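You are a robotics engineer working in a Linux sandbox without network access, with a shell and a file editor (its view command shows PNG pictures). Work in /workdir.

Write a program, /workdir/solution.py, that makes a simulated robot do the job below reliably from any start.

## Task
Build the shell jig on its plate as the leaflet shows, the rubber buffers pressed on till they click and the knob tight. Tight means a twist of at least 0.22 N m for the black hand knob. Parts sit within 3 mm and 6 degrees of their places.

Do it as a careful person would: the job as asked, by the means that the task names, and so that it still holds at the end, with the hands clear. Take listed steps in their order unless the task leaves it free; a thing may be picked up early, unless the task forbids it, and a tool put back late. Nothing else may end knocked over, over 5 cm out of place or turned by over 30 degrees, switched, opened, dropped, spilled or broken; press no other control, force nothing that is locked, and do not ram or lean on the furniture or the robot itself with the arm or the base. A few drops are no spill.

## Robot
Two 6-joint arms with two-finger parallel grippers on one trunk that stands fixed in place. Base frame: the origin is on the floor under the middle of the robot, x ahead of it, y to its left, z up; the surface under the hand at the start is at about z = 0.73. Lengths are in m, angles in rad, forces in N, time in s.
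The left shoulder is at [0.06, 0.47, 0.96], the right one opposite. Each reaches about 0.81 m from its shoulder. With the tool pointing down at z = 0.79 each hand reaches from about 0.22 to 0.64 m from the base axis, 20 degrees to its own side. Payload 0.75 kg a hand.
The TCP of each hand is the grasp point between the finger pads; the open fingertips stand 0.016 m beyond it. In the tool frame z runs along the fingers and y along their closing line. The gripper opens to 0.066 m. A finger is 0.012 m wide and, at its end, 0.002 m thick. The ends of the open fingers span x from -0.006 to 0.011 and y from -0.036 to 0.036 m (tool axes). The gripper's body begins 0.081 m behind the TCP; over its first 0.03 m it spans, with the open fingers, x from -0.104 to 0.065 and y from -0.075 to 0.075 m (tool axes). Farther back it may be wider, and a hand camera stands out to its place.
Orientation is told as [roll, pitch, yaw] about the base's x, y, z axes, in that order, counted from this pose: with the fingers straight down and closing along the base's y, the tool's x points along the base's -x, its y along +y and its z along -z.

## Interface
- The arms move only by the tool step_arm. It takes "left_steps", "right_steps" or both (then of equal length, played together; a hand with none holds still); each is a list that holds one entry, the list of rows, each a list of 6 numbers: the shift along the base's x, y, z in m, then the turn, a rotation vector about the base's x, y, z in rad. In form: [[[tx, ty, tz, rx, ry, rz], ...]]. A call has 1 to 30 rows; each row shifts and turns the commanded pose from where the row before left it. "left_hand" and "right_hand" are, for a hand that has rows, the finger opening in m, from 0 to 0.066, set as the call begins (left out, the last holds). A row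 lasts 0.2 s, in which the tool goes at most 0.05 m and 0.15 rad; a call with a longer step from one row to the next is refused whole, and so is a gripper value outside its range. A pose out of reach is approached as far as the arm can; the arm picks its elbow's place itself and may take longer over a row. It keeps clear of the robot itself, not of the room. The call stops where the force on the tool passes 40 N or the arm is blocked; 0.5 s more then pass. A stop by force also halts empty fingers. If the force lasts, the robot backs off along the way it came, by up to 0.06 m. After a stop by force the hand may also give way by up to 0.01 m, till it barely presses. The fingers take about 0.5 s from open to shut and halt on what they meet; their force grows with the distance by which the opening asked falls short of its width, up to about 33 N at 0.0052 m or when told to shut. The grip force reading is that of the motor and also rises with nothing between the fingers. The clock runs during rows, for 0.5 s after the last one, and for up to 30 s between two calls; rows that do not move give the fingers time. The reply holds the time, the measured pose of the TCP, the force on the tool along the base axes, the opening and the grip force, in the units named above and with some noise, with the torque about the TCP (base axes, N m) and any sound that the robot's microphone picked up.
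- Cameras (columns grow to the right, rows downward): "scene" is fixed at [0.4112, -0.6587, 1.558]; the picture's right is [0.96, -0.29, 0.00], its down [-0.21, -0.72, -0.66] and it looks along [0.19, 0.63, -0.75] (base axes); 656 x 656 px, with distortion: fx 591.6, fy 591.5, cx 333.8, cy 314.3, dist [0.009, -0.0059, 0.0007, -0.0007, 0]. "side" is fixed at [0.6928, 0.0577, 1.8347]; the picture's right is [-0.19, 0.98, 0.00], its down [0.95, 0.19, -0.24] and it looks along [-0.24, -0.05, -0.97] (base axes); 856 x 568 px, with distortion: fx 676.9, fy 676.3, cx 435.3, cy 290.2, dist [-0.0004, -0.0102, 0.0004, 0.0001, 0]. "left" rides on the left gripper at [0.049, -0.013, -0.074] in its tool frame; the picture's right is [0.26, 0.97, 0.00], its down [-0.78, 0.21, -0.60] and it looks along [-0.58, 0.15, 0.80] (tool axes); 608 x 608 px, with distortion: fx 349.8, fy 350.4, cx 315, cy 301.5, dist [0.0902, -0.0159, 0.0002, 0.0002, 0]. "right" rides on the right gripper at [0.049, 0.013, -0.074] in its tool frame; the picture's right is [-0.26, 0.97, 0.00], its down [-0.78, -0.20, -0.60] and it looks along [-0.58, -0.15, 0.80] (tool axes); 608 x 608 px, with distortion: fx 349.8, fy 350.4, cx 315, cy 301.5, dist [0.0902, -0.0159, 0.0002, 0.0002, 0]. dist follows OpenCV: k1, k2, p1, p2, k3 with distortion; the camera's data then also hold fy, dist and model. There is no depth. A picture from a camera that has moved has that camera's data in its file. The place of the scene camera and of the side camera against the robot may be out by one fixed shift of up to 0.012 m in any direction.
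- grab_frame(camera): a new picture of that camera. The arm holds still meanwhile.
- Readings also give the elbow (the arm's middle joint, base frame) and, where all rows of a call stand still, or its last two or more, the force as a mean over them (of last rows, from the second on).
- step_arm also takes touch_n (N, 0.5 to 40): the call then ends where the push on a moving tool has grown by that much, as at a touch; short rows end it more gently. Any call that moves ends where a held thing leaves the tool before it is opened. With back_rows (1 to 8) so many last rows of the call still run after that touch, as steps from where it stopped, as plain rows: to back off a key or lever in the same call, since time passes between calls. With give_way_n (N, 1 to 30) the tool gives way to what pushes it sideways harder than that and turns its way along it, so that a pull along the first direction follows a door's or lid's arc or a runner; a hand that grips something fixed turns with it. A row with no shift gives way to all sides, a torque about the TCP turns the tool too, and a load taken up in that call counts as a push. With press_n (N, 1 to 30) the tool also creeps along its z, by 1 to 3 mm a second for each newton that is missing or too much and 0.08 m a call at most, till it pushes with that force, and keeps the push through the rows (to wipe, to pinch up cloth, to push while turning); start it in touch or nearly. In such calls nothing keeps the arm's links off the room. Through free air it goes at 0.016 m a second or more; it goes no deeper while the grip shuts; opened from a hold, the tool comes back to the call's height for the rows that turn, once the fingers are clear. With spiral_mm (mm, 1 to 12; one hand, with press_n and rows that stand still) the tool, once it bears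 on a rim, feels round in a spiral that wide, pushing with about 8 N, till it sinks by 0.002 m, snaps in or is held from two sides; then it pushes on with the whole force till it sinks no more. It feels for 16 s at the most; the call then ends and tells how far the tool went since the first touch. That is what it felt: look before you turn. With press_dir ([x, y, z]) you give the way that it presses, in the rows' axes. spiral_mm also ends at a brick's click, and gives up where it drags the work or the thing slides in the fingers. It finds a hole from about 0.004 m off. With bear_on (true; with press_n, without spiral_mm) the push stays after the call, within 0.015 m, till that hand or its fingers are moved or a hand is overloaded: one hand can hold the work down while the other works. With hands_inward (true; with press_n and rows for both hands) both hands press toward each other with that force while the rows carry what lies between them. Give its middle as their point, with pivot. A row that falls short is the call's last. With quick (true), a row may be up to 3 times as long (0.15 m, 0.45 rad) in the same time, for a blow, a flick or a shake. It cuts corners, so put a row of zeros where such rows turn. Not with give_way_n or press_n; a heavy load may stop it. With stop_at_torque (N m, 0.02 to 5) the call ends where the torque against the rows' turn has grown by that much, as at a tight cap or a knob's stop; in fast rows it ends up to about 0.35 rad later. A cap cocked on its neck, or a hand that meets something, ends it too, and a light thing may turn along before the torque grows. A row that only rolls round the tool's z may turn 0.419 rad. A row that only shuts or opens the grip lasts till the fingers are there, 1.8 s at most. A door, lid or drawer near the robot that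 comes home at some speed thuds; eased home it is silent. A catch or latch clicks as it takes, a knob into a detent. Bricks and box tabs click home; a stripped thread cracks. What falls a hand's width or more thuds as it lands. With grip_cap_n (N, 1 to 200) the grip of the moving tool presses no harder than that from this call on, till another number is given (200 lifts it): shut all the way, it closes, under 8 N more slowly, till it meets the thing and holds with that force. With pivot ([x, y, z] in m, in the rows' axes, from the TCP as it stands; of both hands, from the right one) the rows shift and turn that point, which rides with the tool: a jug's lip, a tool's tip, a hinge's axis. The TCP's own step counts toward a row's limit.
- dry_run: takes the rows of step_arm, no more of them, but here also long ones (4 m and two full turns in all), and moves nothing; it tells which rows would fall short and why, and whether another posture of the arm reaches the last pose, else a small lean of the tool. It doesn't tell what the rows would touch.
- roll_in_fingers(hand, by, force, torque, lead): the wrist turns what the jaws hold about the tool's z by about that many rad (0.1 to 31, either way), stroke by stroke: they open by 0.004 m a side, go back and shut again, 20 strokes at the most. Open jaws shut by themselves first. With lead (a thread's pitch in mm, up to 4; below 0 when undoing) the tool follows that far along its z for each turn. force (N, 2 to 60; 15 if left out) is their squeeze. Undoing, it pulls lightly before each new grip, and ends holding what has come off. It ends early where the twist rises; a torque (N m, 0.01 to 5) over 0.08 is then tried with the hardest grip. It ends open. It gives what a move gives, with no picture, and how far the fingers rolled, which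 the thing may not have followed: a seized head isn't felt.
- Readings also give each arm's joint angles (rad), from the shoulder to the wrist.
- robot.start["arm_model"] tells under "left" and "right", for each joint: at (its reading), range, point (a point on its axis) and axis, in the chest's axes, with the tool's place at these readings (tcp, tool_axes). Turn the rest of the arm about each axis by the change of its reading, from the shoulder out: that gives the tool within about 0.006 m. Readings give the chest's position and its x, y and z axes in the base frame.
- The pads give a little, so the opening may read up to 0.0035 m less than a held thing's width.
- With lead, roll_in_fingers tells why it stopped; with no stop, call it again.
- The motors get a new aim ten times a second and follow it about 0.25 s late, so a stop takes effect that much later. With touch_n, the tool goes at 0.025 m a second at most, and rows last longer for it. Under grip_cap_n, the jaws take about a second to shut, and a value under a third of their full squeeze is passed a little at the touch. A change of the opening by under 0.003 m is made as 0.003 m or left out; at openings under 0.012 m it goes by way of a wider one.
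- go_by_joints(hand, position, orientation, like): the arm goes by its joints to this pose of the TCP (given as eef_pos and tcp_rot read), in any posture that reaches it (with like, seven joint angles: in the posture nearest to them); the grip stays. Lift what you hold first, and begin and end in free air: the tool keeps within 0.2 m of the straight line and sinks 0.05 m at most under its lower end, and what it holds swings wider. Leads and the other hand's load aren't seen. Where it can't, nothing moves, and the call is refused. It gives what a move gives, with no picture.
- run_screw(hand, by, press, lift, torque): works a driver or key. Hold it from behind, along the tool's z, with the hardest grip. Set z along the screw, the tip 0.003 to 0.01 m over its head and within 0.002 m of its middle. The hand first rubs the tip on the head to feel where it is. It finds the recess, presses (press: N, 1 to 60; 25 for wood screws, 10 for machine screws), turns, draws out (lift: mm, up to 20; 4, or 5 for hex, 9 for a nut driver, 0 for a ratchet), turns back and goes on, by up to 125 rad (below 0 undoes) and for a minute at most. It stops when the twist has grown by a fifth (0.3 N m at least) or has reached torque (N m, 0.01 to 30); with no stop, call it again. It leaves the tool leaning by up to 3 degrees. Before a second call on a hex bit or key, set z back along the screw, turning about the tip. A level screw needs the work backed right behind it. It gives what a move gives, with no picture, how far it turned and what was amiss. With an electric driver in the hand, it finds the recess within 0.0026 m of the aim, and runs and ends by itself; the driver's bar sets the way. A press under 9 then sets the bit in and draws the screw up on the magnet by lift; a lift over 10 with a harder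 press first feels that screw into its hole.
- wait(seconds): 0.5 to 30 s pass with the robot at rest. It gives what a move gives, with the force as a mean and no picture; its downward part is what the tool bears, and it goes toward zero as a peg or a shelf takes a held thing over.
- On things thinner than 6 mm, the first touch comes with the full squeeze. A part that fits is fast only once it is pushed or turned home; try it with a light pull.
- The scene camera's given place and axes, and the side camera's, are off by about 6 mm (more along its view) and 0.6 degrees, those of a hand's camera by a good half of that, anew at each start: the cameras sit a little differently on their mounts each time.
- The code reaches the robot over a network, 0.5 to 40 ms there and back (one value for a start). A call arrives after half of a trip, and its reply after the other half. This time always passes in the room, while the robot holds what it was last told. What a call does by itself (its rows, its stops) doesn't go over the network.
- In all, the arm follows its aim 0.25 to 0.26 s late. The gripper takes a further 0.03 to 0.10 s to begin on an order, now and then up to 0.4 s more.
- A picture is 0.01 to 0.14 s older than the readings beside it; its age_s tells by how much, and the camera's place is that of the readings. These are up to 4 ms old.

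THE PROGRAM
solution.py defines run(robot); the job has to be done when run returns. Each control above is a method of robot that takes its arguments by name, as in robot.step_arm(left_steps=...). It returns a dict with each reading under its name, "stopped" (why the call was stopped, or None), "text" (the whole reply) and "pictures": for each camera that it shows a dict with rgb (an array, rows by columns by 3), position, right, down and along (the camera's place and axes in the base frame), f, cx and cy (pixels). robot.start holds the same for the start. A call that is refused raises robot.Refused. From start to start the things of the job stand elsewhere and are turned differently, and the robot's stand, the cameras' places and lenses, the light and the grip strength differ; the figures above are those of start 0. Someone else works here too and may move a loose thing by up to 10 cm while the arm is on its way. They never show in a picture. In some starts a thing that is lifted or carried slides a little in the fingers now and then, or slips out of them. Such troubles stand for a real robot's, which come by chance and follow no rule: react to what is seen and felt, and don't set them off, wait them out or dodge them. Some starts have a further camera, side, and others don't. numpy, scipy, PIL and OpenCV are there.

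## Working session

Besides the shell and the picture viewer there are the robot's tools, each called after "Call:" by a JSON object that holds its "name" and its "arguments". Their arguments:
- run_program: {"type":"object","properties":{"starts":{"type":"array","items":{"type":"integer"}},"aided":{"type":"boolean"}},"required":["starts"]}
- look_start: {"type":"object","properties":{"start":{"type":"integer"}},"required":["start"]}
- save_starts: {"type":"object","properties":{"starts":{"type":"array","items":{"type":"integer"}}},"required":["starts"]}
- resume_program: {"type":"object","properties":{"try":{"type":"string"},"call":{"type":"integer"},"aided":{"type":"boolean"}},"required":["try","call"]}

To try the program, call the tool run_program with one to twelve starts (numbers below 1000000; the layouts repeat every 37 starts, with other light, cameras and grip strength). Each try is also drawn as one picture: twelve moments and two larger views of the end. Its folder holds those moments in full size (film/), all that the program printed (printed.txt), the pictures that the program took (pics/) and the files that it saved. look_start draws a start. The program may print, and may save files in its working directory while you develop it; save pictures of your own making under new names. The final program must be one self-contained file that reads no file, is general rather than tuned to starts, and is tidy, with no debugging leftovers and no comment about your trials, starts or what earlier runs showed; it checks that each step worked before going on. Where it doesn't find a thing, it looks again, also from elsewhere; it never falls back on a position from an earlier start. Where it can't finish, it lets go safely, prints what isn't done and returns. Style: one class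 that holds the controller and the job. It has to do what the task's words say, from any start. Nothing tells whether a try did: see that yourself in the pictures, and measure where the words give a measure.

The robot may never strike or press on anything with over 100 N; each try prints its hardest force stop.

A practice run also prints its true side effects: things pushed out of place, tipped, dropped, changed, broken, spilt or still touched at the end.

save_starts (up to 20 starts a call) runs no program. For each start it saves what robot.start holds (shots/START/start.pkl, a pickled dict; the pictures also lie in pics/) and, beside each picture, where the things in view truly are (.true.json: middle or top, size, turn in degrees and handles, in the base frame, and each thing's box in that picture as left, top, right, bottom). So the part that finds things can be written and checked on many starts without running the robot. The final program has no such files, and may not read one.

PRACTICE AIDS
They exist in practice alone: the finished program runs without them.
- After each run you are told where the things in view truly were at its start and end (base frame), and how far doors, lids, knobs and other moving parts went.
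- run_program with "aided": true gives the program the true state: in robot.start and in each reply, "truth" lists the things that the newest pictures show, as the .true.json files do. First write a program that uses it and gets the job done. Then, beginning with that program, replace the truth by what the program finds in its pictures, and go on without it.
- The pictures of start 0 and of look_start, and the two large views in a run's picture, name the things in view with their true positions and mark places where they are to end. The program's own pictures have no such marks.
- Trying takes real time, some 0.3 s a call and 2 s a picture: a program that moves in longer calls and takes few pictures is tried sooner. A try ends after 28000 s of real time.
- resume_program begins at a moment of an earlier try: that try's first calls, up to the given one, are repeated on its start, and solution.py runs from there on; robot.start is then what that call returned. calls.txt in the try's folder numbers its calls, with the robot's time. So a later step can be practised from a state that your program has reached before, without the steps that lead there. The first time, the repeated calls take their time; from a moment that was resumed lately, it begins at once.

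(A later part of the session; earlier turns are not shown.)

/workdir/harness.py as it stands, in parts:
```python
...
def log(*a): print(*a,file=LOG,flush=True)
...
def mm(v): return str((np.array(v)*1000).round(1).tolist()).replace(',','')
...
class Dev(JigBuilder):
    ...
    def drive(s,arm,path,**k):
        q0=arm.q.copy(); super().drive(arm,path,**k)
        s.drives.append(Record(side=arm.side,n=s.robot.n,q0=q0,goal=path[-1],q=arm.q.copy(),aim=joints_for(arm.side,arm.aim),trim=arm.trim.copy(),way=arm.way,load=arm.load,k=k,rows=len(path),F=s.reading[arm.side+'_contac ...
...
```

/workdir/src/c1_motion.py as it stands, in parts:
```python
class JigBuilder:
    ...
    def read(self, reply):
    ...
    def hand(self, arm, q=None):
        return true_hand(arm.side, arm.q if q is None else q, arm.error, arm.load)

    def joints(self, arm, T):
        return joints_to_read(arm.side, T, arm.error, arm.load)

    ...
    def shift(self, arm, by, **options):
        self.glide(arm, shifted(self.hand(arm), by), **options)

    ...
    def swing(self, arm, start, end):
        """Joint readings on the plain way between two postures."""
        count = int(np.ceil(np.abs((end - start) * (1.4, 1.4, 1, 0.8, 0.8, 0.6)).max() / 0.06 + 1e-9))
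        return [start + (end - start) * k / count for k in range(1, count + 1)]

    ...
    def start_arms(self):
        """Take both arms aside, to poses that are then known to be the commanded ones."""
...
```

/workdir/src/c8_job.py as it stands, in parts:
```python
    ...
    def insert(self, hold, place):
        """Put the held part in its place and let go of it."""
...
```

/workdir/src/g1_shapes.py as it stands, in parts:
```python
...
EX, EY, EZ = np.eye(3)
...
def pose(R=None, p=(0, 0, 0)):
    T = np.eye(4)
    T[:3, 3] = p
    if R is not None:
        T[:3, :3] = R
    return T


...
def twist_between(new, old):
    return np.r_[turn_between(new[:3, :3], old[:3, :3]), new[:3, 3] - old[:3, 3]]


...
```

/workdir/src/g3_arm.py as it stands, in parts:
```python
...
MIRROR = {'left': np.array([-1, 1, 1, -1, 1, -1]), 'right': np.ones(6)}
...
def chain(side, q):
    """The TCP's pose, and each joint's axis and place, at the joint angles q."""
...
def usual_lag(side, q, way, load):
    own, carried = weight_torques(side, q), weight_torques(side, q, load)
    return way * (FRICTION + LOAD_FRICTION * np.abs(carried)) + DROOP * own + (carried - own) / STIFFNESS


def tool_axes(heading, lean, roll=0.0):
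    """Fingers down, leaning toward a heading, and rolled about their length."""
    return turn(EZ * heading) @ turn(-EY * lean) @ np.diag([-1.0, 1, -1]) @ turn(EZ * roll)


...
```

View /workdir/v/a.png

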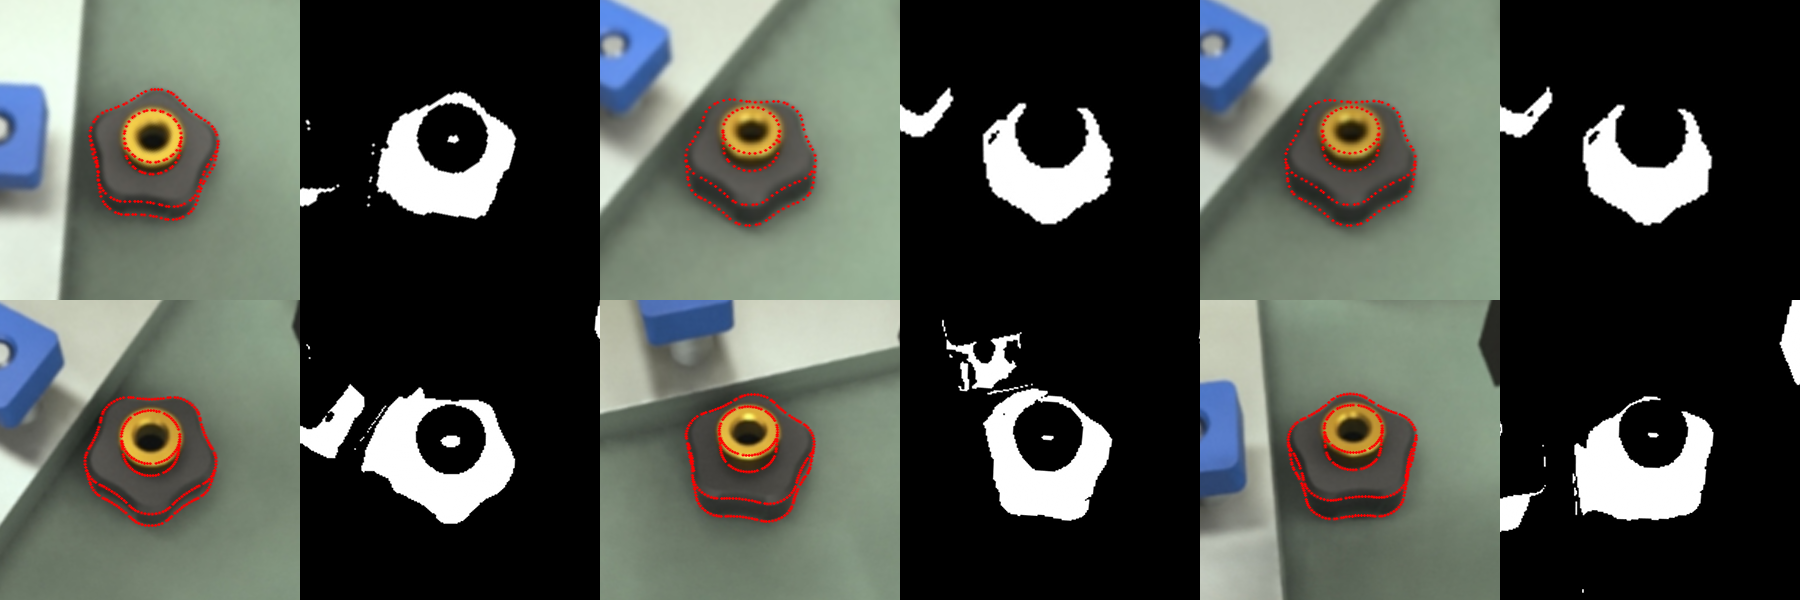

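```bash
cd /workdir && cat > e10.py <<'E'
def main(b):
    b.start_arms(); arm=b.right
    A=pose(tool_axes(0.7,0.3),(0.48,-0.1,0.90)); B=pose(tool_axes(0.3,0.1),(0.38,-0.3,0.95))
    def go(T): b.drive(arm,b.swing(arm,arm.q,b.joints(arm,T)),pause=2); return mm(twist_between(b.hand(arm),T))
    def test(t): go(B); log(t,go(A))
    def sync():
        q=arm.q.copy(); arm.aim=chain(arm.side,q+usual_lag(arm.side,q,0,arm.load))[0]; t=b.reading['time_s']; T=b.hand(arm)
        rot=Rotation.from_matrix(arm.aim[:3,:3]@tool_axes(0,0).T).as_euler('xyz')
        b.read(b.robot.go_by_joints(hand=arm.side,position=arm.aim[:3,3].tolist(),orientation=rot.tolist(),like=np.insert(q*MIRROR[arm.side],2,0).tolist()))
        log('sync moved',mm(twist_between(b.hand(arm),T)),b.reading['time_s']-t,b.reading['text'][:300])
    test('fresh'); test('fresh')
    for k in range(3):
        try: b.shift(arm,(-0.05 if k!=1 else 0.05)*EZ,touch_n=0.5)
        except RuntimeError as e: log(e); log(b.reading['right_eef_pos'],b.reading['right_contact_force'],b.reading['right_moment'])
        if k==0: test('after stop'); test('after stop')
        sync(); test('after sync'); test('after sync')
E
./build.py e10.py
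```

```text
1959 lines
```

Call:
{"name": "run_program", "arguments": {"starts": [154]}}

```text
start 154: the program ran to its end; ended at 83 s after 28 calls; force stops 0; side effects: none; picture: runs/027_start154/film.png
truly, at the start (base frame, m): long rib middle [0.51, 0.418, 0.812], turned 0.0 degrees; long rib middle [0.51, 0.375, 0.812], turned 0.0 degrees; low cross rib middle [0.51, 0.332, 0.8], turned 0.0 degrees; tall cross rib middle [0.51, 0.289, 0.809], turned 0.0 degrees; low cross rib middle [0.51, 0.246, 0.8], turned 0.0 degrees; stop post middle [0.35, -0.166, 0.762], turned -108.0 degrees; heel pin middle [0.627, -0.369, 0.761], turned -58.0 degrees; brass sleeve middle [0.373, 0.034, 0.751], turned 19.0 degrees; clamp strap middle [0.482, -0.349, 0.748], turned -155.0 degrees; rubber buffer middle [0.362, -0.104, 0.75], turned 44.0 degrees; rubber buffer middle [0.344, -0.304, 0.75], turned -160.0 degrees; rubber buffer middle [0.559, -0.374, 0.75], turned -30.0 degrees; rubber buffer middle [0.386, -0.225, 0.75], turned 58.0 degrees; rubber buffer middle [0.386, -0.37, 0.75], turned 172.0 degrees; rubber buffer middle [0.441, -0.225, 0.75], turned 58.0 degrees; black hand knob middle [0.49, -0.271, 0.754], turned -91.0 degrees
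truly, at the end (base frame, m): long rib middle [0.51, 0.418, 0.812], turned 0.0 degrees; long rib middle [0.51, 0.375, 0.812], turned 0.0 degrees; low cross rib middle [0.51, 0.332, 0.8], turned 0.0 degrees; tall cross rib middle [0.51, 0.289, 0.809], turned 0.0 degrees; low cross rib middle [0.51, 0.246, 0.8], turned 0.0 degrees; stop post middle [0.35, -0.166, 0.762], turned -108.0 degrees; heel pin middle [0.627, -0.369, 0.761], turned -58.0 degrees; brass sleeve middle [0.373, 0.034, 0.751], turned 19.0 degrees; clamp strap middle [0.482, -0.349, 0.748], turned -155.0 degrees; rubber buffer middle [0.362, -0.104, 0.75], turned 44.0 degrees; rubber buffer middle [0.344, -0.304, 0.75], turned -160.0 degrees; rubber buffer middle [0.559, -0.374, 0.75], turned -30.0 degrees; rubber buffer middle [0.386, -0.225, 0.75], turned 58.0 degrees; rubber buffer middle [0.386, -0.37, 0.75], turned 172.0 degrees; rubber buffer middle [0.441, -0.225, 0.75], turned 58.0 degrees; black hand knob middle [0.49, -0.271, 0.754], turned -91.0 degrees
real 50 s, of it robot 49 s, calls 28, pictures 0, sim 83 s
```

```bash
cd /workdir && cat runs/027_start154/log.txt | head -80; cat e10.py; wc -l src/*.py
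```

```text
fresh [2.8 -2.9 1.3 -0.4 3.2 0.5]
fresh [0.4 3.5 3.6 -1.1 1.4 0.1]
   STOPPED 7 stopped in row 1 (right hand): the force on the tool changed by as much as was asked; the commanded pose now lies on the row's line, as far along as the tool got
the right arm was stopped: stopped in row 1 (right hand): the force on the tool changed by as much as was asked; the commanded pose now lies on the row's line, as far along as the tool got
[0.4795, -0.0982, 0.9012] [-9.0, -8.6, -0.7] [0.2, -0.28, -0.01]
after stop [14.1 -19.9 2.7 3.5 4.7 9.0]
after stop [16.8 -15.4 -0.2 2.5 3.9 8.9]
sync moved [0.4 -0.4 0.0 0.1 0.1 0.1] 0.7999999999999972 time_s: 35.4
left_eef_pos: [0.3095, 0.4465, 1.0355]
left_tcp_rot: [0.004, 0.012, -0.002]
left_contact_force: [1.4, -0.1, 0.0]
left_moment: [0.03, 0.04, -0.02]
left_finger_gap: 0.066
left_gripper_force: 0.1
left_joint angles: [0.096, -0.346, 0.0, 2.007, -0.002, 1.494, 0.093]
left_elbow: [0.015, 0.474
after sync [2.9 0.9 2.3 -0.3 1.2 -0.0]
after sync [1.7 4.7 2.4 0.2 1.3 0.9]
   STOPPED 17 stopped in row 1 (right hand): the force on the tool changed by as much as was asked; the commanded pose now lies on the row's line, as far along as the tool got
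the right arm was stopped: stopped in row 1 (right hand): the force on the tool changed by as much as was asked; the commanded pose now lies on the row's line, as far along as the tool got
[0.4809, -0.0981, 0.9016] [1.8, 1.2, 1.9] [-0.19, 0.15, 0.03]
sync moved [0.0 0.0 0.0 0.0 0.0 0.0] 0.6999999999999957 time_s: 51.8
left_eef_pos: [0.3094, 0.4465, 1.0356]
left_tcp_rot: [0.004, 0.012, -0.002]
left_contact_force: [0.7, 0.1, -0.3]
left_moment: [0.01, 0.01, 0.0]
left_finger_gap: 0.066
left_gripper_force: 0.1
left_joint angles: [0.096, -0.346, 0.0, 2.007, -0.002, 1.494, 0.093]
left_elbow: [0.015, 0.474, 
after sync [2.5 -1.8 4.4 -0.6 1.5 0.4]
after sync [1.7 0.1 4.3 1.4 0.7 0.9]
   STOPPED 23 stopped in row 1 (right hand): the force on the tool changed by as much as was asked; the commanded pose now lies on the row's line, as far along as the tool got
the right arm was stopped: stopped in row 1 (right hand): the force on the tool changed by as much as was asked; the commanded pose now lies on the row's line, as far along as the tool got
[0.4813, -0.0991, 0.9009] [-5.2, -2.9, -1.1] [0.16, -0.26, -0.02]
sync moved [-0.1 0.2 0.1 -0.1 -0.0 -0.0] 0.7000000000000028 time_s: 68.4
left_eef_pos: [0.3093, 0.4465, 1.0357]
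left_tcp_rot: [0.002, 0.012, -0.002]
left_contact_force: [-0.5, -0.5, 0.0]
left_moment: [0.04, 0.01, 0.0]
left_finger_gap: 0.066
left_gripper_force: 0.1
left_joint angles: [0.096, -0.346, 0.0, 2.007, -0.002, 1.494, 0.093]
left_elbow: [0.014, 0.4739
after sync [3.0 5.6 -1.9 -0.7 1.5 0.7]
after sync [1.8 -0.5 3.3 -0.1 1.3 -0.3]
def main(b):
    b.start_arms(); arm=b.right
    A=pose(tool_axes(0.7,0.3),(0.48,-0.1,0.90)); B=pose(tool_axes(0.3,0.1),(0.38,-0.3,0.95))
    def go(T): b.drive(arm,b.swing(arm,arm.q,b.joints(arm,T)),pause=2); return mm(twist_between(b.hand(arm),T))
    def test(t): go(B); log(t,go(A))
    def sync():
        q=arm.q.copy(); arm.aim=chain(arm.side,q+usual_lag(arm.side,q,0,arm.load))[0]; t=b.reading['time_s']; T=b.hand(arm)
        rot=Rotation.from_matrix(arm.aim[:3,:3]@tool_axes(0,0).T).as_euler('xyz')
        b.read(b.robot.go_by_joints(hand=arm.side,position=arm.aim[:3,3].tolist(),orientation=rot.tolist(),like=np.insert(q*MIRROR[arm.side],2,0).tolist()))
        log('sync moved',mm(twist_between(b.hand(arm),T)),b.reading['time_s']-t,b.reading['text'][:300])
    test('fresh'); test('fresh')
    for k in range(3):
        try: b.shift(arm,(-0.05 if k!=1 else 0.05)*EZ,touch_n=0.5)
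        except RuntimeError as e: log(e); log(b.reading['right_eef_pos'],b.reading['right_contact_force'],b.reading['right_moment'])
        if k==0: test('after stop'); test('after stop')
        sync(); test('after sync'); test('after sync')
  144 src/c1_motion.py
  108 src/c2_room.py
  105 src/c3_look.py
  169 src/c4_parts.py
  133 src/c5_plan.py
  140 src/c6_handle.py
   63 src/c7_knob.py
  184 src/c8_job.py
  136 src/g1_shapes.py
  193 src/g2_view.py
  112 src/g3_arm.py
  146 src/g4_things.py
    9 src/g5_const.py
   77 src/g6_finding.py
   98 src/g7_grips.py
   10 src/head.py
    4 src/tail.py
 1831 total
```

```bash
cd /workdir && cat src/head.py src/g5_const.py src/c1_motion.py
```

```text
from contextlib import suppress
from itertools import product
from types import SimpleNamespace as Record

import cv2
import numpy as np
from scipy import ndimage
from scipy.spatial import cKDTree
from scipy.spatial.transform import Rotation



# The height map: its corner and size in the board's frame, how far the hands may go ahead and to the
# left, and the margins that it tells apart (mm).
MAP_CORNER, MAP_SIZE, BOUNDS = (-420, -680), (700, 1330), (240, 600)
MARGINS = (0, 1, 2, 3, 5, 8, 12, 16)
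TABLE_TOP, TRUNK_FRONT, TRUNK_TOP = 0.73, 0.185, 0.835


class JigBuilder:
    """Drives the two arms and builds the shell jig."""

    def __init__(self, robot):
        self.robot = robot
        self.reading = robot.start
        self.shapes = kit_shapes()
        self.grips = {kind: grips(kind, self.shapes[kind]) for kind in WIDTH}
        self.bodies = []
        self.board = None
        self.ground = None
        self.map = None
        self.clicked = False
        self.places = leaflet()
        self.lost = {}
        self.arms = [Record(side=side, error=np.zeros(len(ERROR_SPREAD)), spread=np.diag(ERROR_SPREAD ** 2 + 1e-14),
                            q=None, aim=None, way=None, trim=np.zeros((3, 6)), opening=OPEN, gap=OPEN, mount=None,
                            held=None, source=None, taken=None, grip=None, load=0.0,
                            mat_colour=np.array([115.0, 134, 123]))
                     for side in SHOULDER]
        self.left, self.right = self.arms
        self.read(robot.start)

    # ------------------------------------------------------------ moving
    def read(self, reply):
        self.reading = reply
        for arm in self.arms:
            q = np.array(reply[arm.side + '_joint angles'])[[0, 1, 3, 4, 5, 6]] * MIRROR[arm.side]
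            T, axes, places = chain(arm.side, q)
            q += np.linalg.pinv(np.cross(axes, T[:3, 3] - places).T) @ (reply[arm.side + '_eef_pos'] - T[:3, 3])
            if arm.q is not None:
                kept = np.exp(-np.sqrt(np.abs(q - arm.q).sum() / 0.1))
                arm.error[REST] *= kept
                arm.spread[REST] *= kept
                arm.spread[:, REST] *= kept
                arm.spread[REST, REST] += np.diag(ERROR_SPREAD[REST] ** 2) * (1 - kept ** 2)
            arm.q, arm.gap = q, reply[arm.side + '_finger_gap']
            if arm.held:
                arm.held.T = self.hand(arm) @ arm.grip

    def other(self, arm):
        return self.right if arm is self.left else self.left

    def hand(self, arm, q=None):
        return true_hand(arm.side, arm.q if q is None else q, arm.error, arm.load)

    def joints(self, arm, T):
        return joints_to_read(arm.side, T, arm.error, arm.load)

    def reaches(self, arm, T):
        q = self.joints(arm, T)
        return bool(((q > LOWEST) & (q < HIGHEST)).all())

    def pose_read(self, arm):
        R = Rotation.from_euler('xyz', self.reading[arm.side + '_tcp_rot']).as_matrix()
        return pose(R @ tool_axes(0, 0), self.reading[arm.side + '_eef_pos'])

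    def send(self, arm, aims, pause=1, opening=None, **options):
        """Command the poses `aims` one after the other."""
        rows = []
        for aim in aims:
            twist = twist_between(aim, arm.aim)
            count = int(max(np.linalg.norm(twist[:3]) / 0.145, np.linalg.norm(twist[3:]) / 0.048)) + 1
            for _ in range(count):
                rows.append(np.roll(twist / count, 3).round(4).tolist())
                arm.aim = nudged(arm.aim, np.roll(rows[-1], 3))
        rows += [[0.0] * 6] * pause
        if opening is not None:
            options[arm.side + '_hand'] = float(np.clip(opening, 0, OPEN))
        for k in range(0, len(rows), 30):
            self.read(self.robot.step_arm(**{arm.side + '_steps': [rows[k:k + 30]]}, **options))
            self.clicked |= any(line.startswith('heard') and ('snap' in line or 'click' in line)
                                for line in self.reading['text'].splitlines())
            if self.reading['stopped']:
                arm.aim = self.pose_read(arm)
                if 'stop_at_torque' in options and 'torque' in self.reading['stopped']:
                    return
                raise RuntimeError('the %s arm was stopped: %s' % (arm.side, self.reading['stopped']))

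    def drive(self, arm, path, **options):
        """Bring the joints through the readings `path`. Each is led by what it is going to trail;
        one that has nowhere to go is left slack."""
        q, way, aims = arm.q, np.zeros(6, int), []
        for goal in path:
            moves = np.abs(goal - q) > 0.001
            way, q = np.where(moves, np.sign(goal - q), way).astype(int), np.where(moves, goal, q)
            aims.append(chain(arm.side, q + usual_lag(arm.side, q, way, arm.load) + arm.trim[way, range(6)])[0])
        arm.way = way
        self.send(arm, aims, **options)

    def glide(self, arm, *stops, step=0.006, **options):
        """Move the hand on straight lines through the poses `stops`."""
        vias = [via for ends in zip((self.hand(arm),) + stops, stops) for via in between(*ends, step)]
        self.drive(arm, [self.joints(arm, via) for via in vias], **options)

    def shift(self, arm, by, **options):
        self.glide(arm, shifted(self.hand(arm), by), **options)

    def come_in(self, arm, T, back, about):
        """Move to T from `back`. Shoulder, elbow and wrist only follow the aim's scatter together if each has
        some way to go, so the hand also turns a little about one of its points."""
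        goal = self.joints(arm, T)
        normal = np.r_[turn(EZ * goal[0])[:, 1], 0, 0, 0]
        scatter = np.abs(self.joints(arm, nudged(T, 0.003 * normal)) - goal) + 0.001
        starts = [shifted(nudged(T, angle * normal, apply(T, about)), back)
                  for angle in sorted(np.arange(-0.024, 0.025, 0.004), key=abs)]
        start = max(starts, key=lambda start: self.reaches(arm, start) * min(
            2.5, *(np.abs(self.joints(arm, start) - goal) / scatter)[[1, 2, 4]]))
        self.glide(arm, start, start, T, step=0.005)

    def arrive(self, arm, T, back, points=(PAD,), within=0.0008):
        """Come in to T from `back` till the given points of the hand are in line. The sticky joints repeat
        themselves only on the same way in, so each miss is taken as a trim for the next."""
        along = unit(back)
        for attempt in range(12):
            self.come_in(arm, T, back, np.mean(points, axis=0))
            miss = (self.joints(arm, T) - arm.q).clip(-0.012, 0.012) * (arm.way != 0)
            arm.trim[arm.way, range(6)] += max(0.7 - 0.15 * attempt, 0.35) * miss
            off = apply(T, points) - apply(self.hand(arm), points)
            if np.linalg.norm(off - 0.7 * np.outer(off @ along, along), axis=1).max() < within * (1 + 0.1 * attempt):
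                return
        raise RuntimeError('the %s hand does not come to its place' % arm.side)

    def swing(self, arm, start, end):
        """Joint readings on the plain way between two postures."""
        count = int(np.ceil(np.abs((end - start) * (1.4, 1.4, 1, 0.8, 0.8, 0.6)).max() / 0.06 + 1e-9))
        return [start + (end - start) * k / count for k in range(1, count + 1)]

    def set_fingers(self, arm, opening, **options):
        if opening != arm.opening:
            arm.opening = opening
            self.send(arm, [], pause=4, opening=opening, **options)

    def park_pose(self, arm):
        return pose(tool_axes(0, 0), SHOULDER[arm.side] * (1, 0.95, 1) + (0.25, 0, 0.08))

    def start_arms(self):
        """Take both arms aside, to poses that are then known to be the commanded ones."""
        for arm in self.arms:
            arm.aim = self.park_pose(arm)
            like = np.insert(joints_for(arm.side, arm.aim) * MIRROR[arm.side], 2, 0)
            self.read(self.robot.go_by_joints(hand=arm.side, position=arm.aim[:3, 3].tolist(),
                                              orientation=[0, 0, 0], like=like.tolist()))
```

```bash
cd /workdir && cat src/c2_room.py src/c3_look.py src/c4_parts.py
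```

```text
    # ------------------------------------------------------------ keeping clear
    def cells(self, points):
        """Cells of the height map under the points, and the points' heights over the mat (mm)."""
        local = apply(inverse(self.board.T), points) * 1000
        i, j = np.clip(local[:, :2] - MAP_CORNER + 0.5, 0, np.array(MAP_SIZE) - 1).astype(int).T
        return i, j, local[:, 2]

    def chart_ground(self):
        """The height map of what never moves: table, board, the robot's trunk and the bounds of the work place."""
        x, y = np.indices(MAP_SIZE) + np.reshape(MAP_CORNER, (2, 1, 1))
        ahead, aside, _ = apply(self.board.T, np.stack([x, y, 0 * x], -1) / 1000).transpose(2, 0, 1)
        self.ground = np.full(MAP_SIZE, -MAT_THICK, np.float32)
        self.ground[(x > MAT[0]) & (x < MAT[1]) & (y > MAT[2]) & (y < MAT[3])] = 0
        self.ground[ahead < TRUNK_FRONT] = (TRUNK_TOP - self.board.T[2, 3]) * 1000
        arm_bases = np.hypot(ahead - SHOULDER['left'][0], np.abs(aside) - SHOULDER['left'][1]) < 0.09
        self.ground[arm_bases | (x > BOUNDS[0]) | (y > BOUNDS[1])] = 260
        self.mark(self.ground, self.board)

    def mark(self, height, body):
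        i, j, z = self.cells(apply(body.T, body.shape.skin))
        np.maximum.at(height, (i, j), z.astype(np.float32))

    def chart(self, without=None):
        """Make the height maps of all that stands on the table, widened by each of the margins."""
        height = self.ground.copy()
        for body in self.bodies:
            if not any(body is other for other in (without, self.board, self.left.held, self.right.held)):
                self.mark(height, body)
        layers = []
        for r in range(MARGINS[-1] + 1):
            if r in MARGINS:
                layers.append(height + np.float32(0.6 * r))
            height = cv2.dilate(height, cv2.getStructuringElement(cv2.MORPH_RECT if r % 2 else cv2.MORPH_CROSS, (3, 3)))
        self.map = cv2.merge(layers)

    def room(self, points):
        """The widest margin (mm) that all of the points keep; -1 if one is inside something."""
        i, j, z = self.cells(points)
        return ((-1,) + MARGINS)[int((z[:, None] > self.map[i, j]).all(0).sum())]

    def free(self, hands, points):
        """For many poses of a hand at once, whether these points of it are outside of everything."""
        i, j, z = self.cells((points @ hands[:, :3, :3].transpose(0, 2, 1) + hands[:, None, :3, 3]).reshape(-1, 3))
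        return (z > self.map[i, j, 0]).reshape(len(hands), len(points)).all(1)

    def apart(self, arm, points, margin=0.02):
        """Whether the points keep clear of the other arm's hand and of what it holds."""
        other = self.other(arm)
        tree = cKDTree(apply(self.hand(other), self.moving_skin(other)))
        return np.isinf(tree.query(points, distance_upper_bound=margin)[0]).all()

    def moving_skin(self, arm, gap=None):
        skin = hand_skin(arm.gap if gap is None else gap)
        return np.vstack([skin, apply(arm.grip, arm.held.shape.outline)]) if arm.held else skin

    def raised(self, arm, T, height):
        """T lifted to a height, drawn toward the shoulder and tipped as far as the joints' ranges ask."""
        T = shifted(T, EZ * max(height - T[2, 3], 0))
        outward = unit((T[:3, 3] - WRIST_TO_TCP * T[:3, 2] - SHOULDER[arm.side]) * (1, 1, 0))
        for _ in range(20):
            if self.joints(arm, T)[2] > LOWEST[2] + 0.1:
                break
            T = shifted(T, -0.01 * outward)
        q = self.joints(arm, T)
        q[4] = min(q[4], HIGHEST[4] - 0.05)
        return self.hand(arm, q)

    def route(self, arm, here, T):
        """Joint readings along a clear way between two poses: the plain one, or one that goes over the top."""
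        skin, start = self.moving_skin(arm), self.joints(arm, here)
        ends = [(end, self.room(apply(end, skin))) for end in (here, T)]
        for height in (None, 0.06, 0.1, 0.14, 0.18, 0.22, 0.26, 0.3, 0.34):
            stops = [] if height is None else [self.raised(arm, end, self.board.T[2, 3] + height) for end in (here, T)]
            if not all(self.reaches(arm, stop) for stop in stops):
                continue
            if stops:
                path = [self.joints(arm, via) for via in between(here, stops[0], 0.02)]
                path += path[-1:] + self.swing(arm, path[-1], self.joints(arm, stops[1]))
                path += path[-1:] + [self.joints(arm, via) for via in between(stops[1], T, 0.02)]
            else:
                path = self.swing(arm, start, self.joints(arm, T))
            checks = np.array([start] + path)
            hands = [self.hand(arm, q) for q in np.vstack([checks[1:], (checks[1:] + checks[:-1]) / 2])]
            if all(self.room(apply(hand, skin)) >= min([MARGINS[-2]] + [
                    kept - 2 + 100 * np.linalg.norm(twist_between(hand, end) * (0.2, 0.2, 0.2, 1, 1, 1))
                    for end, kept in ends]) for hand in hands) and self.apart(
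                    arm, np.vstack([apply(hand, skin[::3]) for hand in hands])):
                return path
        return None

    def travel(self, arm, T, beside=False):
        """Take the hand to T through free air. The other arm makes way, unless this one is to work beside it."""
        if not beside and np.linalg.norm(self.hand(self.other(arm))[:3, 3] - T[:3, 3]) < 0.45:
            self.park(self.other(arm))
        self.chart()
        here, heading = self.hand(arm), heading_to(arm.side, T[:3, 3])
        detour = pose(tool_axes(heading, 0.4), SHOULDER[arm.side] + turn(EZ * heading) @ (0.42, 0, 0.1))
        for stops in ((here, T), (here, detour, T)):
            legs = [self.route(arm, *ends) for ends in zip(stops, stops[1:])]
            if None not in legs:
                arm.trim[:] = 0
                return self.drive(arm, sum(legs, []), pause=2)
        raise RuntimeError('no clear way for the %s arm' % arm.side)

    def park(self, arm):
        if np.linalg.norm(self.hand(arm)[:3, 3] - self.park_pose(arm)[:3, 3]) > 0.05:
            self.travel(arm, self.park_pose(arm), beside=True)

    # ------------------------------------------------------------ looking
    def picture(self, camera):
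        return make_view(self.robot.grab_frame(camera=camera)['pictures'][camera])

    def body(self, kind, T, fixed=False, rests=True):
        return Record(kind=kind, shape=self.shapes[kind], T=T, fixed=fixed, rests=rests, placed=False, troubles=0, shunned={})

    def landmarks(self):
        return [body for body in self.bodies if body.fixed]

    def find_mount(self, arm):
        """Find how a hand's camera sits, from the outline of the open fingers in its picture."""
        view = make_view(self.robot.start['pictures'][arm.side])
        view.T, view.maps = inverse(self.pose_read(arm)) @ view.T, edge_maps(view)
        tips = [Record(shape=fingertips_shape(arm.gap), T=STILL)]
        fit = search(view, tips, [], view.T[:3, 3], np.diag([0.005] * 3 + [0.003] * 3) ** 2, 2000)
        arm.mount = inverse(fit.motion) @ view.T
        return fit.score

    def lay_out(self, T):
        """Put the board, with the ribs in their rack, at T."""
        self.board = self.body('board', T, fixed=True)
        self.bodies = [self.board]
        for k, kind in enumerate(RACK):
            place = np.array([RACK_X, RACK_Y + RACK_PITCH * k, 10 * (kind == 'long rib')]) / 1000
            self.bodies.append(self.body(kind, T @ pose(p=place), fixed=True))

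    def find_board(self, view):
        """Seek the board all over the table in front of the robot."""
        self.lay_out(pose(p=(0.48, 0.05, TABLE_TOP + MAT_THICK / 1000)))
        centre, view.maps = self.board.T[:3, 3], edge_maps(view)
        fit = search(view, self.bodies, self.bodies, centre, np.diag([0.008, 0.008, 0.04, 0.07, 0.07, 0.008]) ** 2, 30000)
        T = fit.motion @ self.board.T
        self.lay_out(pose(turn(EZ * np.arctan2(T[1, 0], T[0, 0])), (*T[:2, 3], centre[2])))
        self.chart_ground()
        return fit.score

    def look(self, arm):
        """A picture from a hand's camera. The jig's edges in it tell where the hand truly is, which is
        put down to the arm's errors."""
        view, other = self.picture(arm.side), self.other(arm)
        view.T = self.hand(arm) @ arm.mount
        view.hidden = hand_mask(view, self.hand(arm), arm.gap) | hand_mask(view, self.hand(other), other.gap, True)
        eye, view.maps = view.T[:3, 3], edge_maps(view)
        slopes = error_slopes(arm.side, arm.q, arm.error, arm.load, eye)
        spread = slopes @ arm.spread @ slopes.T
        reach = view.f[0] * np.sqrt(np.trace(spread[:3, :3]) + np.trace(spread[3:, 3:]) / 0.15 ** 2)
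        if reach > 10:
            fit = search(view, self.landmarks(), self.bodies, eye, spread, 6000)
        else:
            fit = align(view, self.landmarks(), self.bodies, eye, spread, max(reach, 3))
        view.score = fit.score * (fit.score > 0.35 and fit.count > 40)
        if view.score:
            gain = arm.spread @ slopes.T @ np.linalg.inv(spread)
            arm.spread -= gain @ (spread - fit.spread) @ gain.T
            view.T = inverse(fit.motion) @ view.T
            for _ in range(4):
                arm.error += gain @ twist_between(view.T, self.hand(arm) @ arm.mount)
        return view

    def see_held(self, arm, view):
        """Find in a hand's own view how a part sits between its pads: about as it was taken, or else
        as it has slid. Tells how well its edges agree."""
        hand, kind = self.hand(arm), arm.held.kind
        model = Record(shape=self.shapes.get('squeezed ' + kind, arm.held.shape), T=hand @ arm.taken)
        bodies = [model if body is arm.held else body for body in self.bodies]
        axes, about = np.kron(np.eye(2), hand[:3, :3]), apply(hand, PAD)
        down = unit(np.cross(np.cross(hand[:3, 1], -EZ), hand[:3, 1]))
        drops = [pose(p=down * deep) for deep in ((0, 0.005) if kind in LOOKS else (0, 0.009, 0.018, 0.027))]
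        wedged = np.diag([0.4 * arm.source.H[2, 1], 0, 0, 0, 0, 0]) ** 2
        spreads = (axes @ (spread + wedged) @ axes.T for spread in (GRIP_SPREAD, SLID_SPREAD))
        fit, slid = find_again(view, model, bodies, about, *spreads, drops)
        if fit.score > 0.35:
            arm.grip = inverse(hand) @ fit.motion @ model.T
        if slid:
            arm.taken = arm.grip
        arm.held.T = hand @ arm.grip
        return fit.score

    def viewpoint(self, arm, target, distance, swivel=0.0, lean=0.0, screens=()):
        """A reachable, clear pose in which the hand's camera sees the target, past the fingertips and the screens."""
        self.chart()
        spot = arm.mount[:3, 3] + distance * unit(np.array([0.008, 0, 0.017]) - arm.mount[:3, 3])
        for more, aside in sorted(product(np.arange(-0.5, 1, 0.05), np.arange(-0.9, 1, 0.3)),
                                  key=lambda change: np.hypot(change[0], 0.7 * change[1])):
            R = tool_axes(heading_to(arm.side, target) + swivel + aside, lean + more)
            T = pose(R, target - R @ spot)
            if (self.reaches(arm, T) and self.room(apply(T, self.moving_skin(arm, OPEN))) >= MARGINS[-2]
                    and not covered(apply(T, arm.mount[:3, 3]), target + ring(circle(0.008, n=6), 0), screens).any()):
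                return T
        return None

    def calibrate(self, arm):
        """Show the plate to a hand's camera from several sides, to learn the arm's errors."""
        inward = -np.sign(SHOULDER[arm.side][1])
        good = 0
        for distance, swivel, lean in ((0.36, 0, 0), (0.3, -0.6, 0.15), (0.28, 0.5, -0.15), (0.26, -0.2, 0.4),
                                       (0.34, -0.3, 0.2), (0.32, 0.3, 0.1)):
            T = self.viewpoint(arm, apply(self.board.T, (-0.02, -0.03 - 0.04 * inward, 0)), distance, swivel * inward, lean)
            if T is not None and good < 3:
                self.travel(arm, T)
                good += self.look(arm).score > 0.45
        if good < 3:
            raise RuntimeError("the %s hand's camera does not make out the plate" % arm.side)

    # ------------------------------------------------------------ finding the small parts
    def colours(self, arm, view):
        """Give a view its colour masks. The mat's colour is taken from it if it shows enough of the mat."""
        spots = np.stack(np.meshgrid(np.arange(MAT[0] + 8, MAT[1], 8), np.arange(MAT[2] + 8, 200, 8), 0), -1)
        spots = apply(self.board.T, spots.reshape(-1, 3) / 1000)
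        pixels = project(view, spots[unit(spots - view.T[:3, 3]) @ view.T[:3, 2] > 0.6])
        u, v = pixels[in_sight(view, pixels)].astype(int).T
        seen = np.log(view.image[v, u] + 1)
        seen = seen[(np.abs(seen @ (-0.5, 1, -0.5) - 0.14) < 0.07) & (np.abs(seen @ (1, 0, -1)) < 0.25)]
        if len(seen) > 40:
            arm.mat_colour = np.exp(np.median(seen, axis=0))
        view.masks = colour_masks(view, arm.mat_colour)

    def refit(self, view, part, spread, reach):
        """Lay a part's edges on those of a view, and judge how well its edges and its colour agree with it."""
        others = [body for body in self.bodies if body is not part]
        fit = align(view, [part], others + [part], middle(part), spread, reach)
        part.T = fit.motion @ part.T
        points = apply(part.T, part.shape.outline)
        part.shown = (in_sight(view, project(view, points)) & ~covered(view.T[:3, 3], points, others)).mean()
        inside = outline_mask(view, part)
        around = cv2.dilate(inside.view(np.uint8), np.ones((9, 9), np.uint8)) > inside
        colour = view.masks[LOOKS[part.kind][0]]
        part.fill, spill = ((colour & area & ~view.hidden).sum() / ((area & ~view.hidden).sum() + 1)
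                            for area in (inside, around))
        part.score, part.contrast = fit.score, part.fill - spill
        part.merit = fit.score + 0.2 * np.log(fit.count + 1) + 0.1 * part.contrast + 0.08 * part.rests
        return fit

    def identify(self, view, kind, way, tries=4):
        """The part of a kind that best explains what a view shows around the ray `way`."""
        eye = view.T[:3, 3]

        def laid(R, level, ray, rests=True):
            part = self.body(kind, pose(R), rests=rests)
            high = self.board.T[2, 3] + level + middle(part)[2] - apply(part.T, part.shape.outline)[:, 2].min()
            part.T = pose(R, eye + ray * (high - eye[2]) / ray[2] - middle(part))
            return part

        spot = middle(laid(np.eye(3), 0, way))
        i, j, _ = self.cells(spot + np.c_[circle(0.025), np.zeros(32)])
        levels = LEVELS[np.unique(np.abs(self.ground[i, j, None] / 1000 - LEVELS).argmin(1))]
        scale = view.f[0] / ((spot - eye) @ view.T[:3, 2])
        most = 8 if kind == 'strap' else 4
        steps = np.argwhere(np.ones((2 * most + 1,) * 2)) - most
        shifts = steps[:, None] * 0.0025 * scale
        colour = np.pad(view.masks[LOOKS[kind][0]], 1)[None]
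        guesses = []
        for R, rests in ways_to_lie(kind):
            part = laid(R, levels[0], way)
            points, tangents = edge_points(view, [part], [part], 0.002 * scale)
            if len(points) > 8:
                pixels, direction = edge_directions(view, points, tangents)
                centre = project(view, middle(part)[None])
                scores = (nearness(view.maps, pixels + shifts, direction).mean(1) + 0.1 * np.log(len(points))
                          + 0.3 * nearness(colour, 0.8 * pixels + 0.2 * centre + shifts, 0).mean(1)
                          - 0.03 * (steps ** 2).sum(1) / most ** 2)
                guesses.append((scores.max(), rests, R, rays(view, centre + shifts[scores.argmax()])[0]))
        guesses.sort(key=lambda guess: -guess[0] - 0.2 * (abs(guess[2][2, 2]) > 0.99))
        found = []
        for rests, count in ((True, 1 + min(tries, 10)), (False, tries)):
            for _, _, R, ray in [guess for guess in guesses if guess[1] == rests][:count]:
                for level in levels if rests else levels[:1]:
                    found.append(laid(R, level, ray, rests))
                    self.refit(view, found[-1], GUESS_SPREAD[rests], 0.002 * scale)
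        for part in sorted(found, key=lambda part: -part.merit)[:2]:
            found.append(Record(**{**vars(part), 'rests': False}))
            self.refit(view, found[-1], GUESS_SPREAD[False], 0.0015 * scale)
        return max(found, key=lambda part: part.merit, default=None)

    def candidates(self, view):
        """Kinds and rays of the coloured patches that nothing known explains."""
        x, y = np.meshgrid(np.arange(*SEEK_AREA[:2], 2), np.arange(*SEEK_AREA[2:], 2), indexing='ij')
        spots = np.stack([x, y, 0 * x], -1) / 1000
        eye = apply(inverse(self.board.T), view.T[:3, 3])
        raised = spots + (eye - spots) * PLATE_TOP / 1000 / eye[2]
        sight = unit(spots - eye) @ self.board.T[:3, :3].T
        pixels = project(view, apply(self.board.T, spots.reshape(-1, 3)))
        seen = in_sight(view, pixels).reshape(x.shape) & (sight @ view.T[:3, 2] > 0.6) & (sight[..., 2] < -0.55)
        u, v = (pixels.reshape(*x.shape, 2) * seen[..., None] + 0.5).astype(int).transpose(2, 0, 1)
        printed = within(PLATE_LABEL, raised, 2) | within(MAT_LABEL, spots, 2) | within((-32, 32, -62, 62), raised)
        plate = within(PLATE, raised, 2)
        for kind, (colour, radius, _) in LOOKS.items():
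            mask = view.masks[colour][v, u]
            if kind == 'pin':
                mask = np.where(plate, view.masks['uneven'][v, u] & within(PLATE, raised, -9), mask)
            for cell in patches(mask & ~printed if kind in ('pin', 'sleeve') else mask, seen, radius / 2):
                foot = apply(self.board.T, raised[cell] if plate[cell] else spots[cell]) + 0.001 * EZ
                if not covered(view.T[:3, 3], foot[None], self.bodies)[0]:
                    yield kind, sight[cell]

    def loose(self, kind=None):
        return [body for body in self.bodies if body.kind in LOOKS and kind in (None, body.kind)
                and not body.placed and all(body is not arm.held for arm in self.arms)]

    def forget(self, part):
        self.bodies = [body for body in self.bodies if body is not part]

    def survey(self, arm, view):
        """Bring the loose parts up to date with a view: follow them, forget those that are gone, add new ones."""
        self.colours(arm, view)
        for part in self.loose():
            sight = middle(part) - view.T[:3, 3]
            far = np.linalg.norm(sight)
            if far < 0.33 and sight[2] < -0.55 * far and sight @ view.T[:3, 2] > 0.6 * far:
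                self.forget(part)
                again = Record(**vars(part))
                self.refit(view, again, FOLLOWING_SPREAD[part.rests], 0.0015 * view.f[0] / far)
                if again.shown > 0.8 and is_plain(again) and far < max(0.2, part.far):
                    part.T, part.far = again.T, far
                if again.shown < 0.8 or again.fill > (0.1 if part.kind == 'pin' else 0.55):
                    self.bodies.append(part)
        for kind, way in self.candidates(view):
            part = self.identify(view, kind, way)
            if part and part.shown > 0.65 and is_plain(part) and all(
                    np.linalg.norm(middle(part) - middle(other)) > 0.013 for other in self.loose()):
                part.far = np.linalg.norm(middle(part) - view.T[:3, 3])
                self.bodies.append(part)

    def look_at(self, spot, distance, slant=0):
        """Survey a spot with the hand that has the nearer view of it. `slant` picks another side to look from."""
        arms = sorted(self.arms, key=lambda arm: np.linalg.norm(spot - SHOULDER[arm.side]))
        ribs = [body for body in self.landmarks() if body is not self.board]
        for screens, farther, arm in product((ribs, ()), (0, 0.05, 0.1), arms):
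            T = None if arm.held else self.viewpoint(arm, spot, distance + farther, *SLANTS[slant % len(SLANTS)], screens)
            if T is not None:
                self.travel(arm, T)
                self.set_fingers(arm, OPEN)
                view = self.look(arm)
                self.survey(arm, view)
                return view
        return None

    def missing(self):
        return [kind for kind in LOOKS
                if sum(body.kind == kind for body in self.bodies) < (6 if kind == 'buffer' else 1)]

    def seek(self, kinds, near=None, rounds=3):
        """Look over the table, round after round from other sides, till all parts of these kinds are known."""
        spots = [apply(self.board.T, (x / 1000, y / 1000, 0)) for x, y in SEEK_SPOTS]
        if near is not None:
            spots = [np.r_[near[:2], spots[0][2]]] + sorted(spots, key=lambda spot: np.linalg.norm(spot - near))
        for slant in range(rounds):
            for spot in spots:
                if not set(kinds) & set(self.missing()):
                    return
                self.look_at(spot, 0.26 - 0.03 * slant, slant)

    def examine(self, part):
        """Look closely at a loose part and settle how it lies. False if it is not there."""
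        doubts = 0
        for slant in range(3):
            view = self.look_at(middle(part), 0.16, slant)
            if not any(part is body for body in self.bodies):
                return False
            if view is not None:
                self.forget(part)
                found = self.identify(view, part.kind, unit(middle(part) - view.T[:3, 3]), 60)
                self.bodies.append(part)
                if found and found.shown > 0.65 and is_plain(found):
                    part.T, part.rests = found.T, found.rests
                    if found.score > (0.5 if part.kind == 'pin' else 0.58):
                        return True
                elif not found or found.shown > 0.65:
                    doubts += 1
        if doubts == 3:
            self.forget(part)
        return doubts < 3
```

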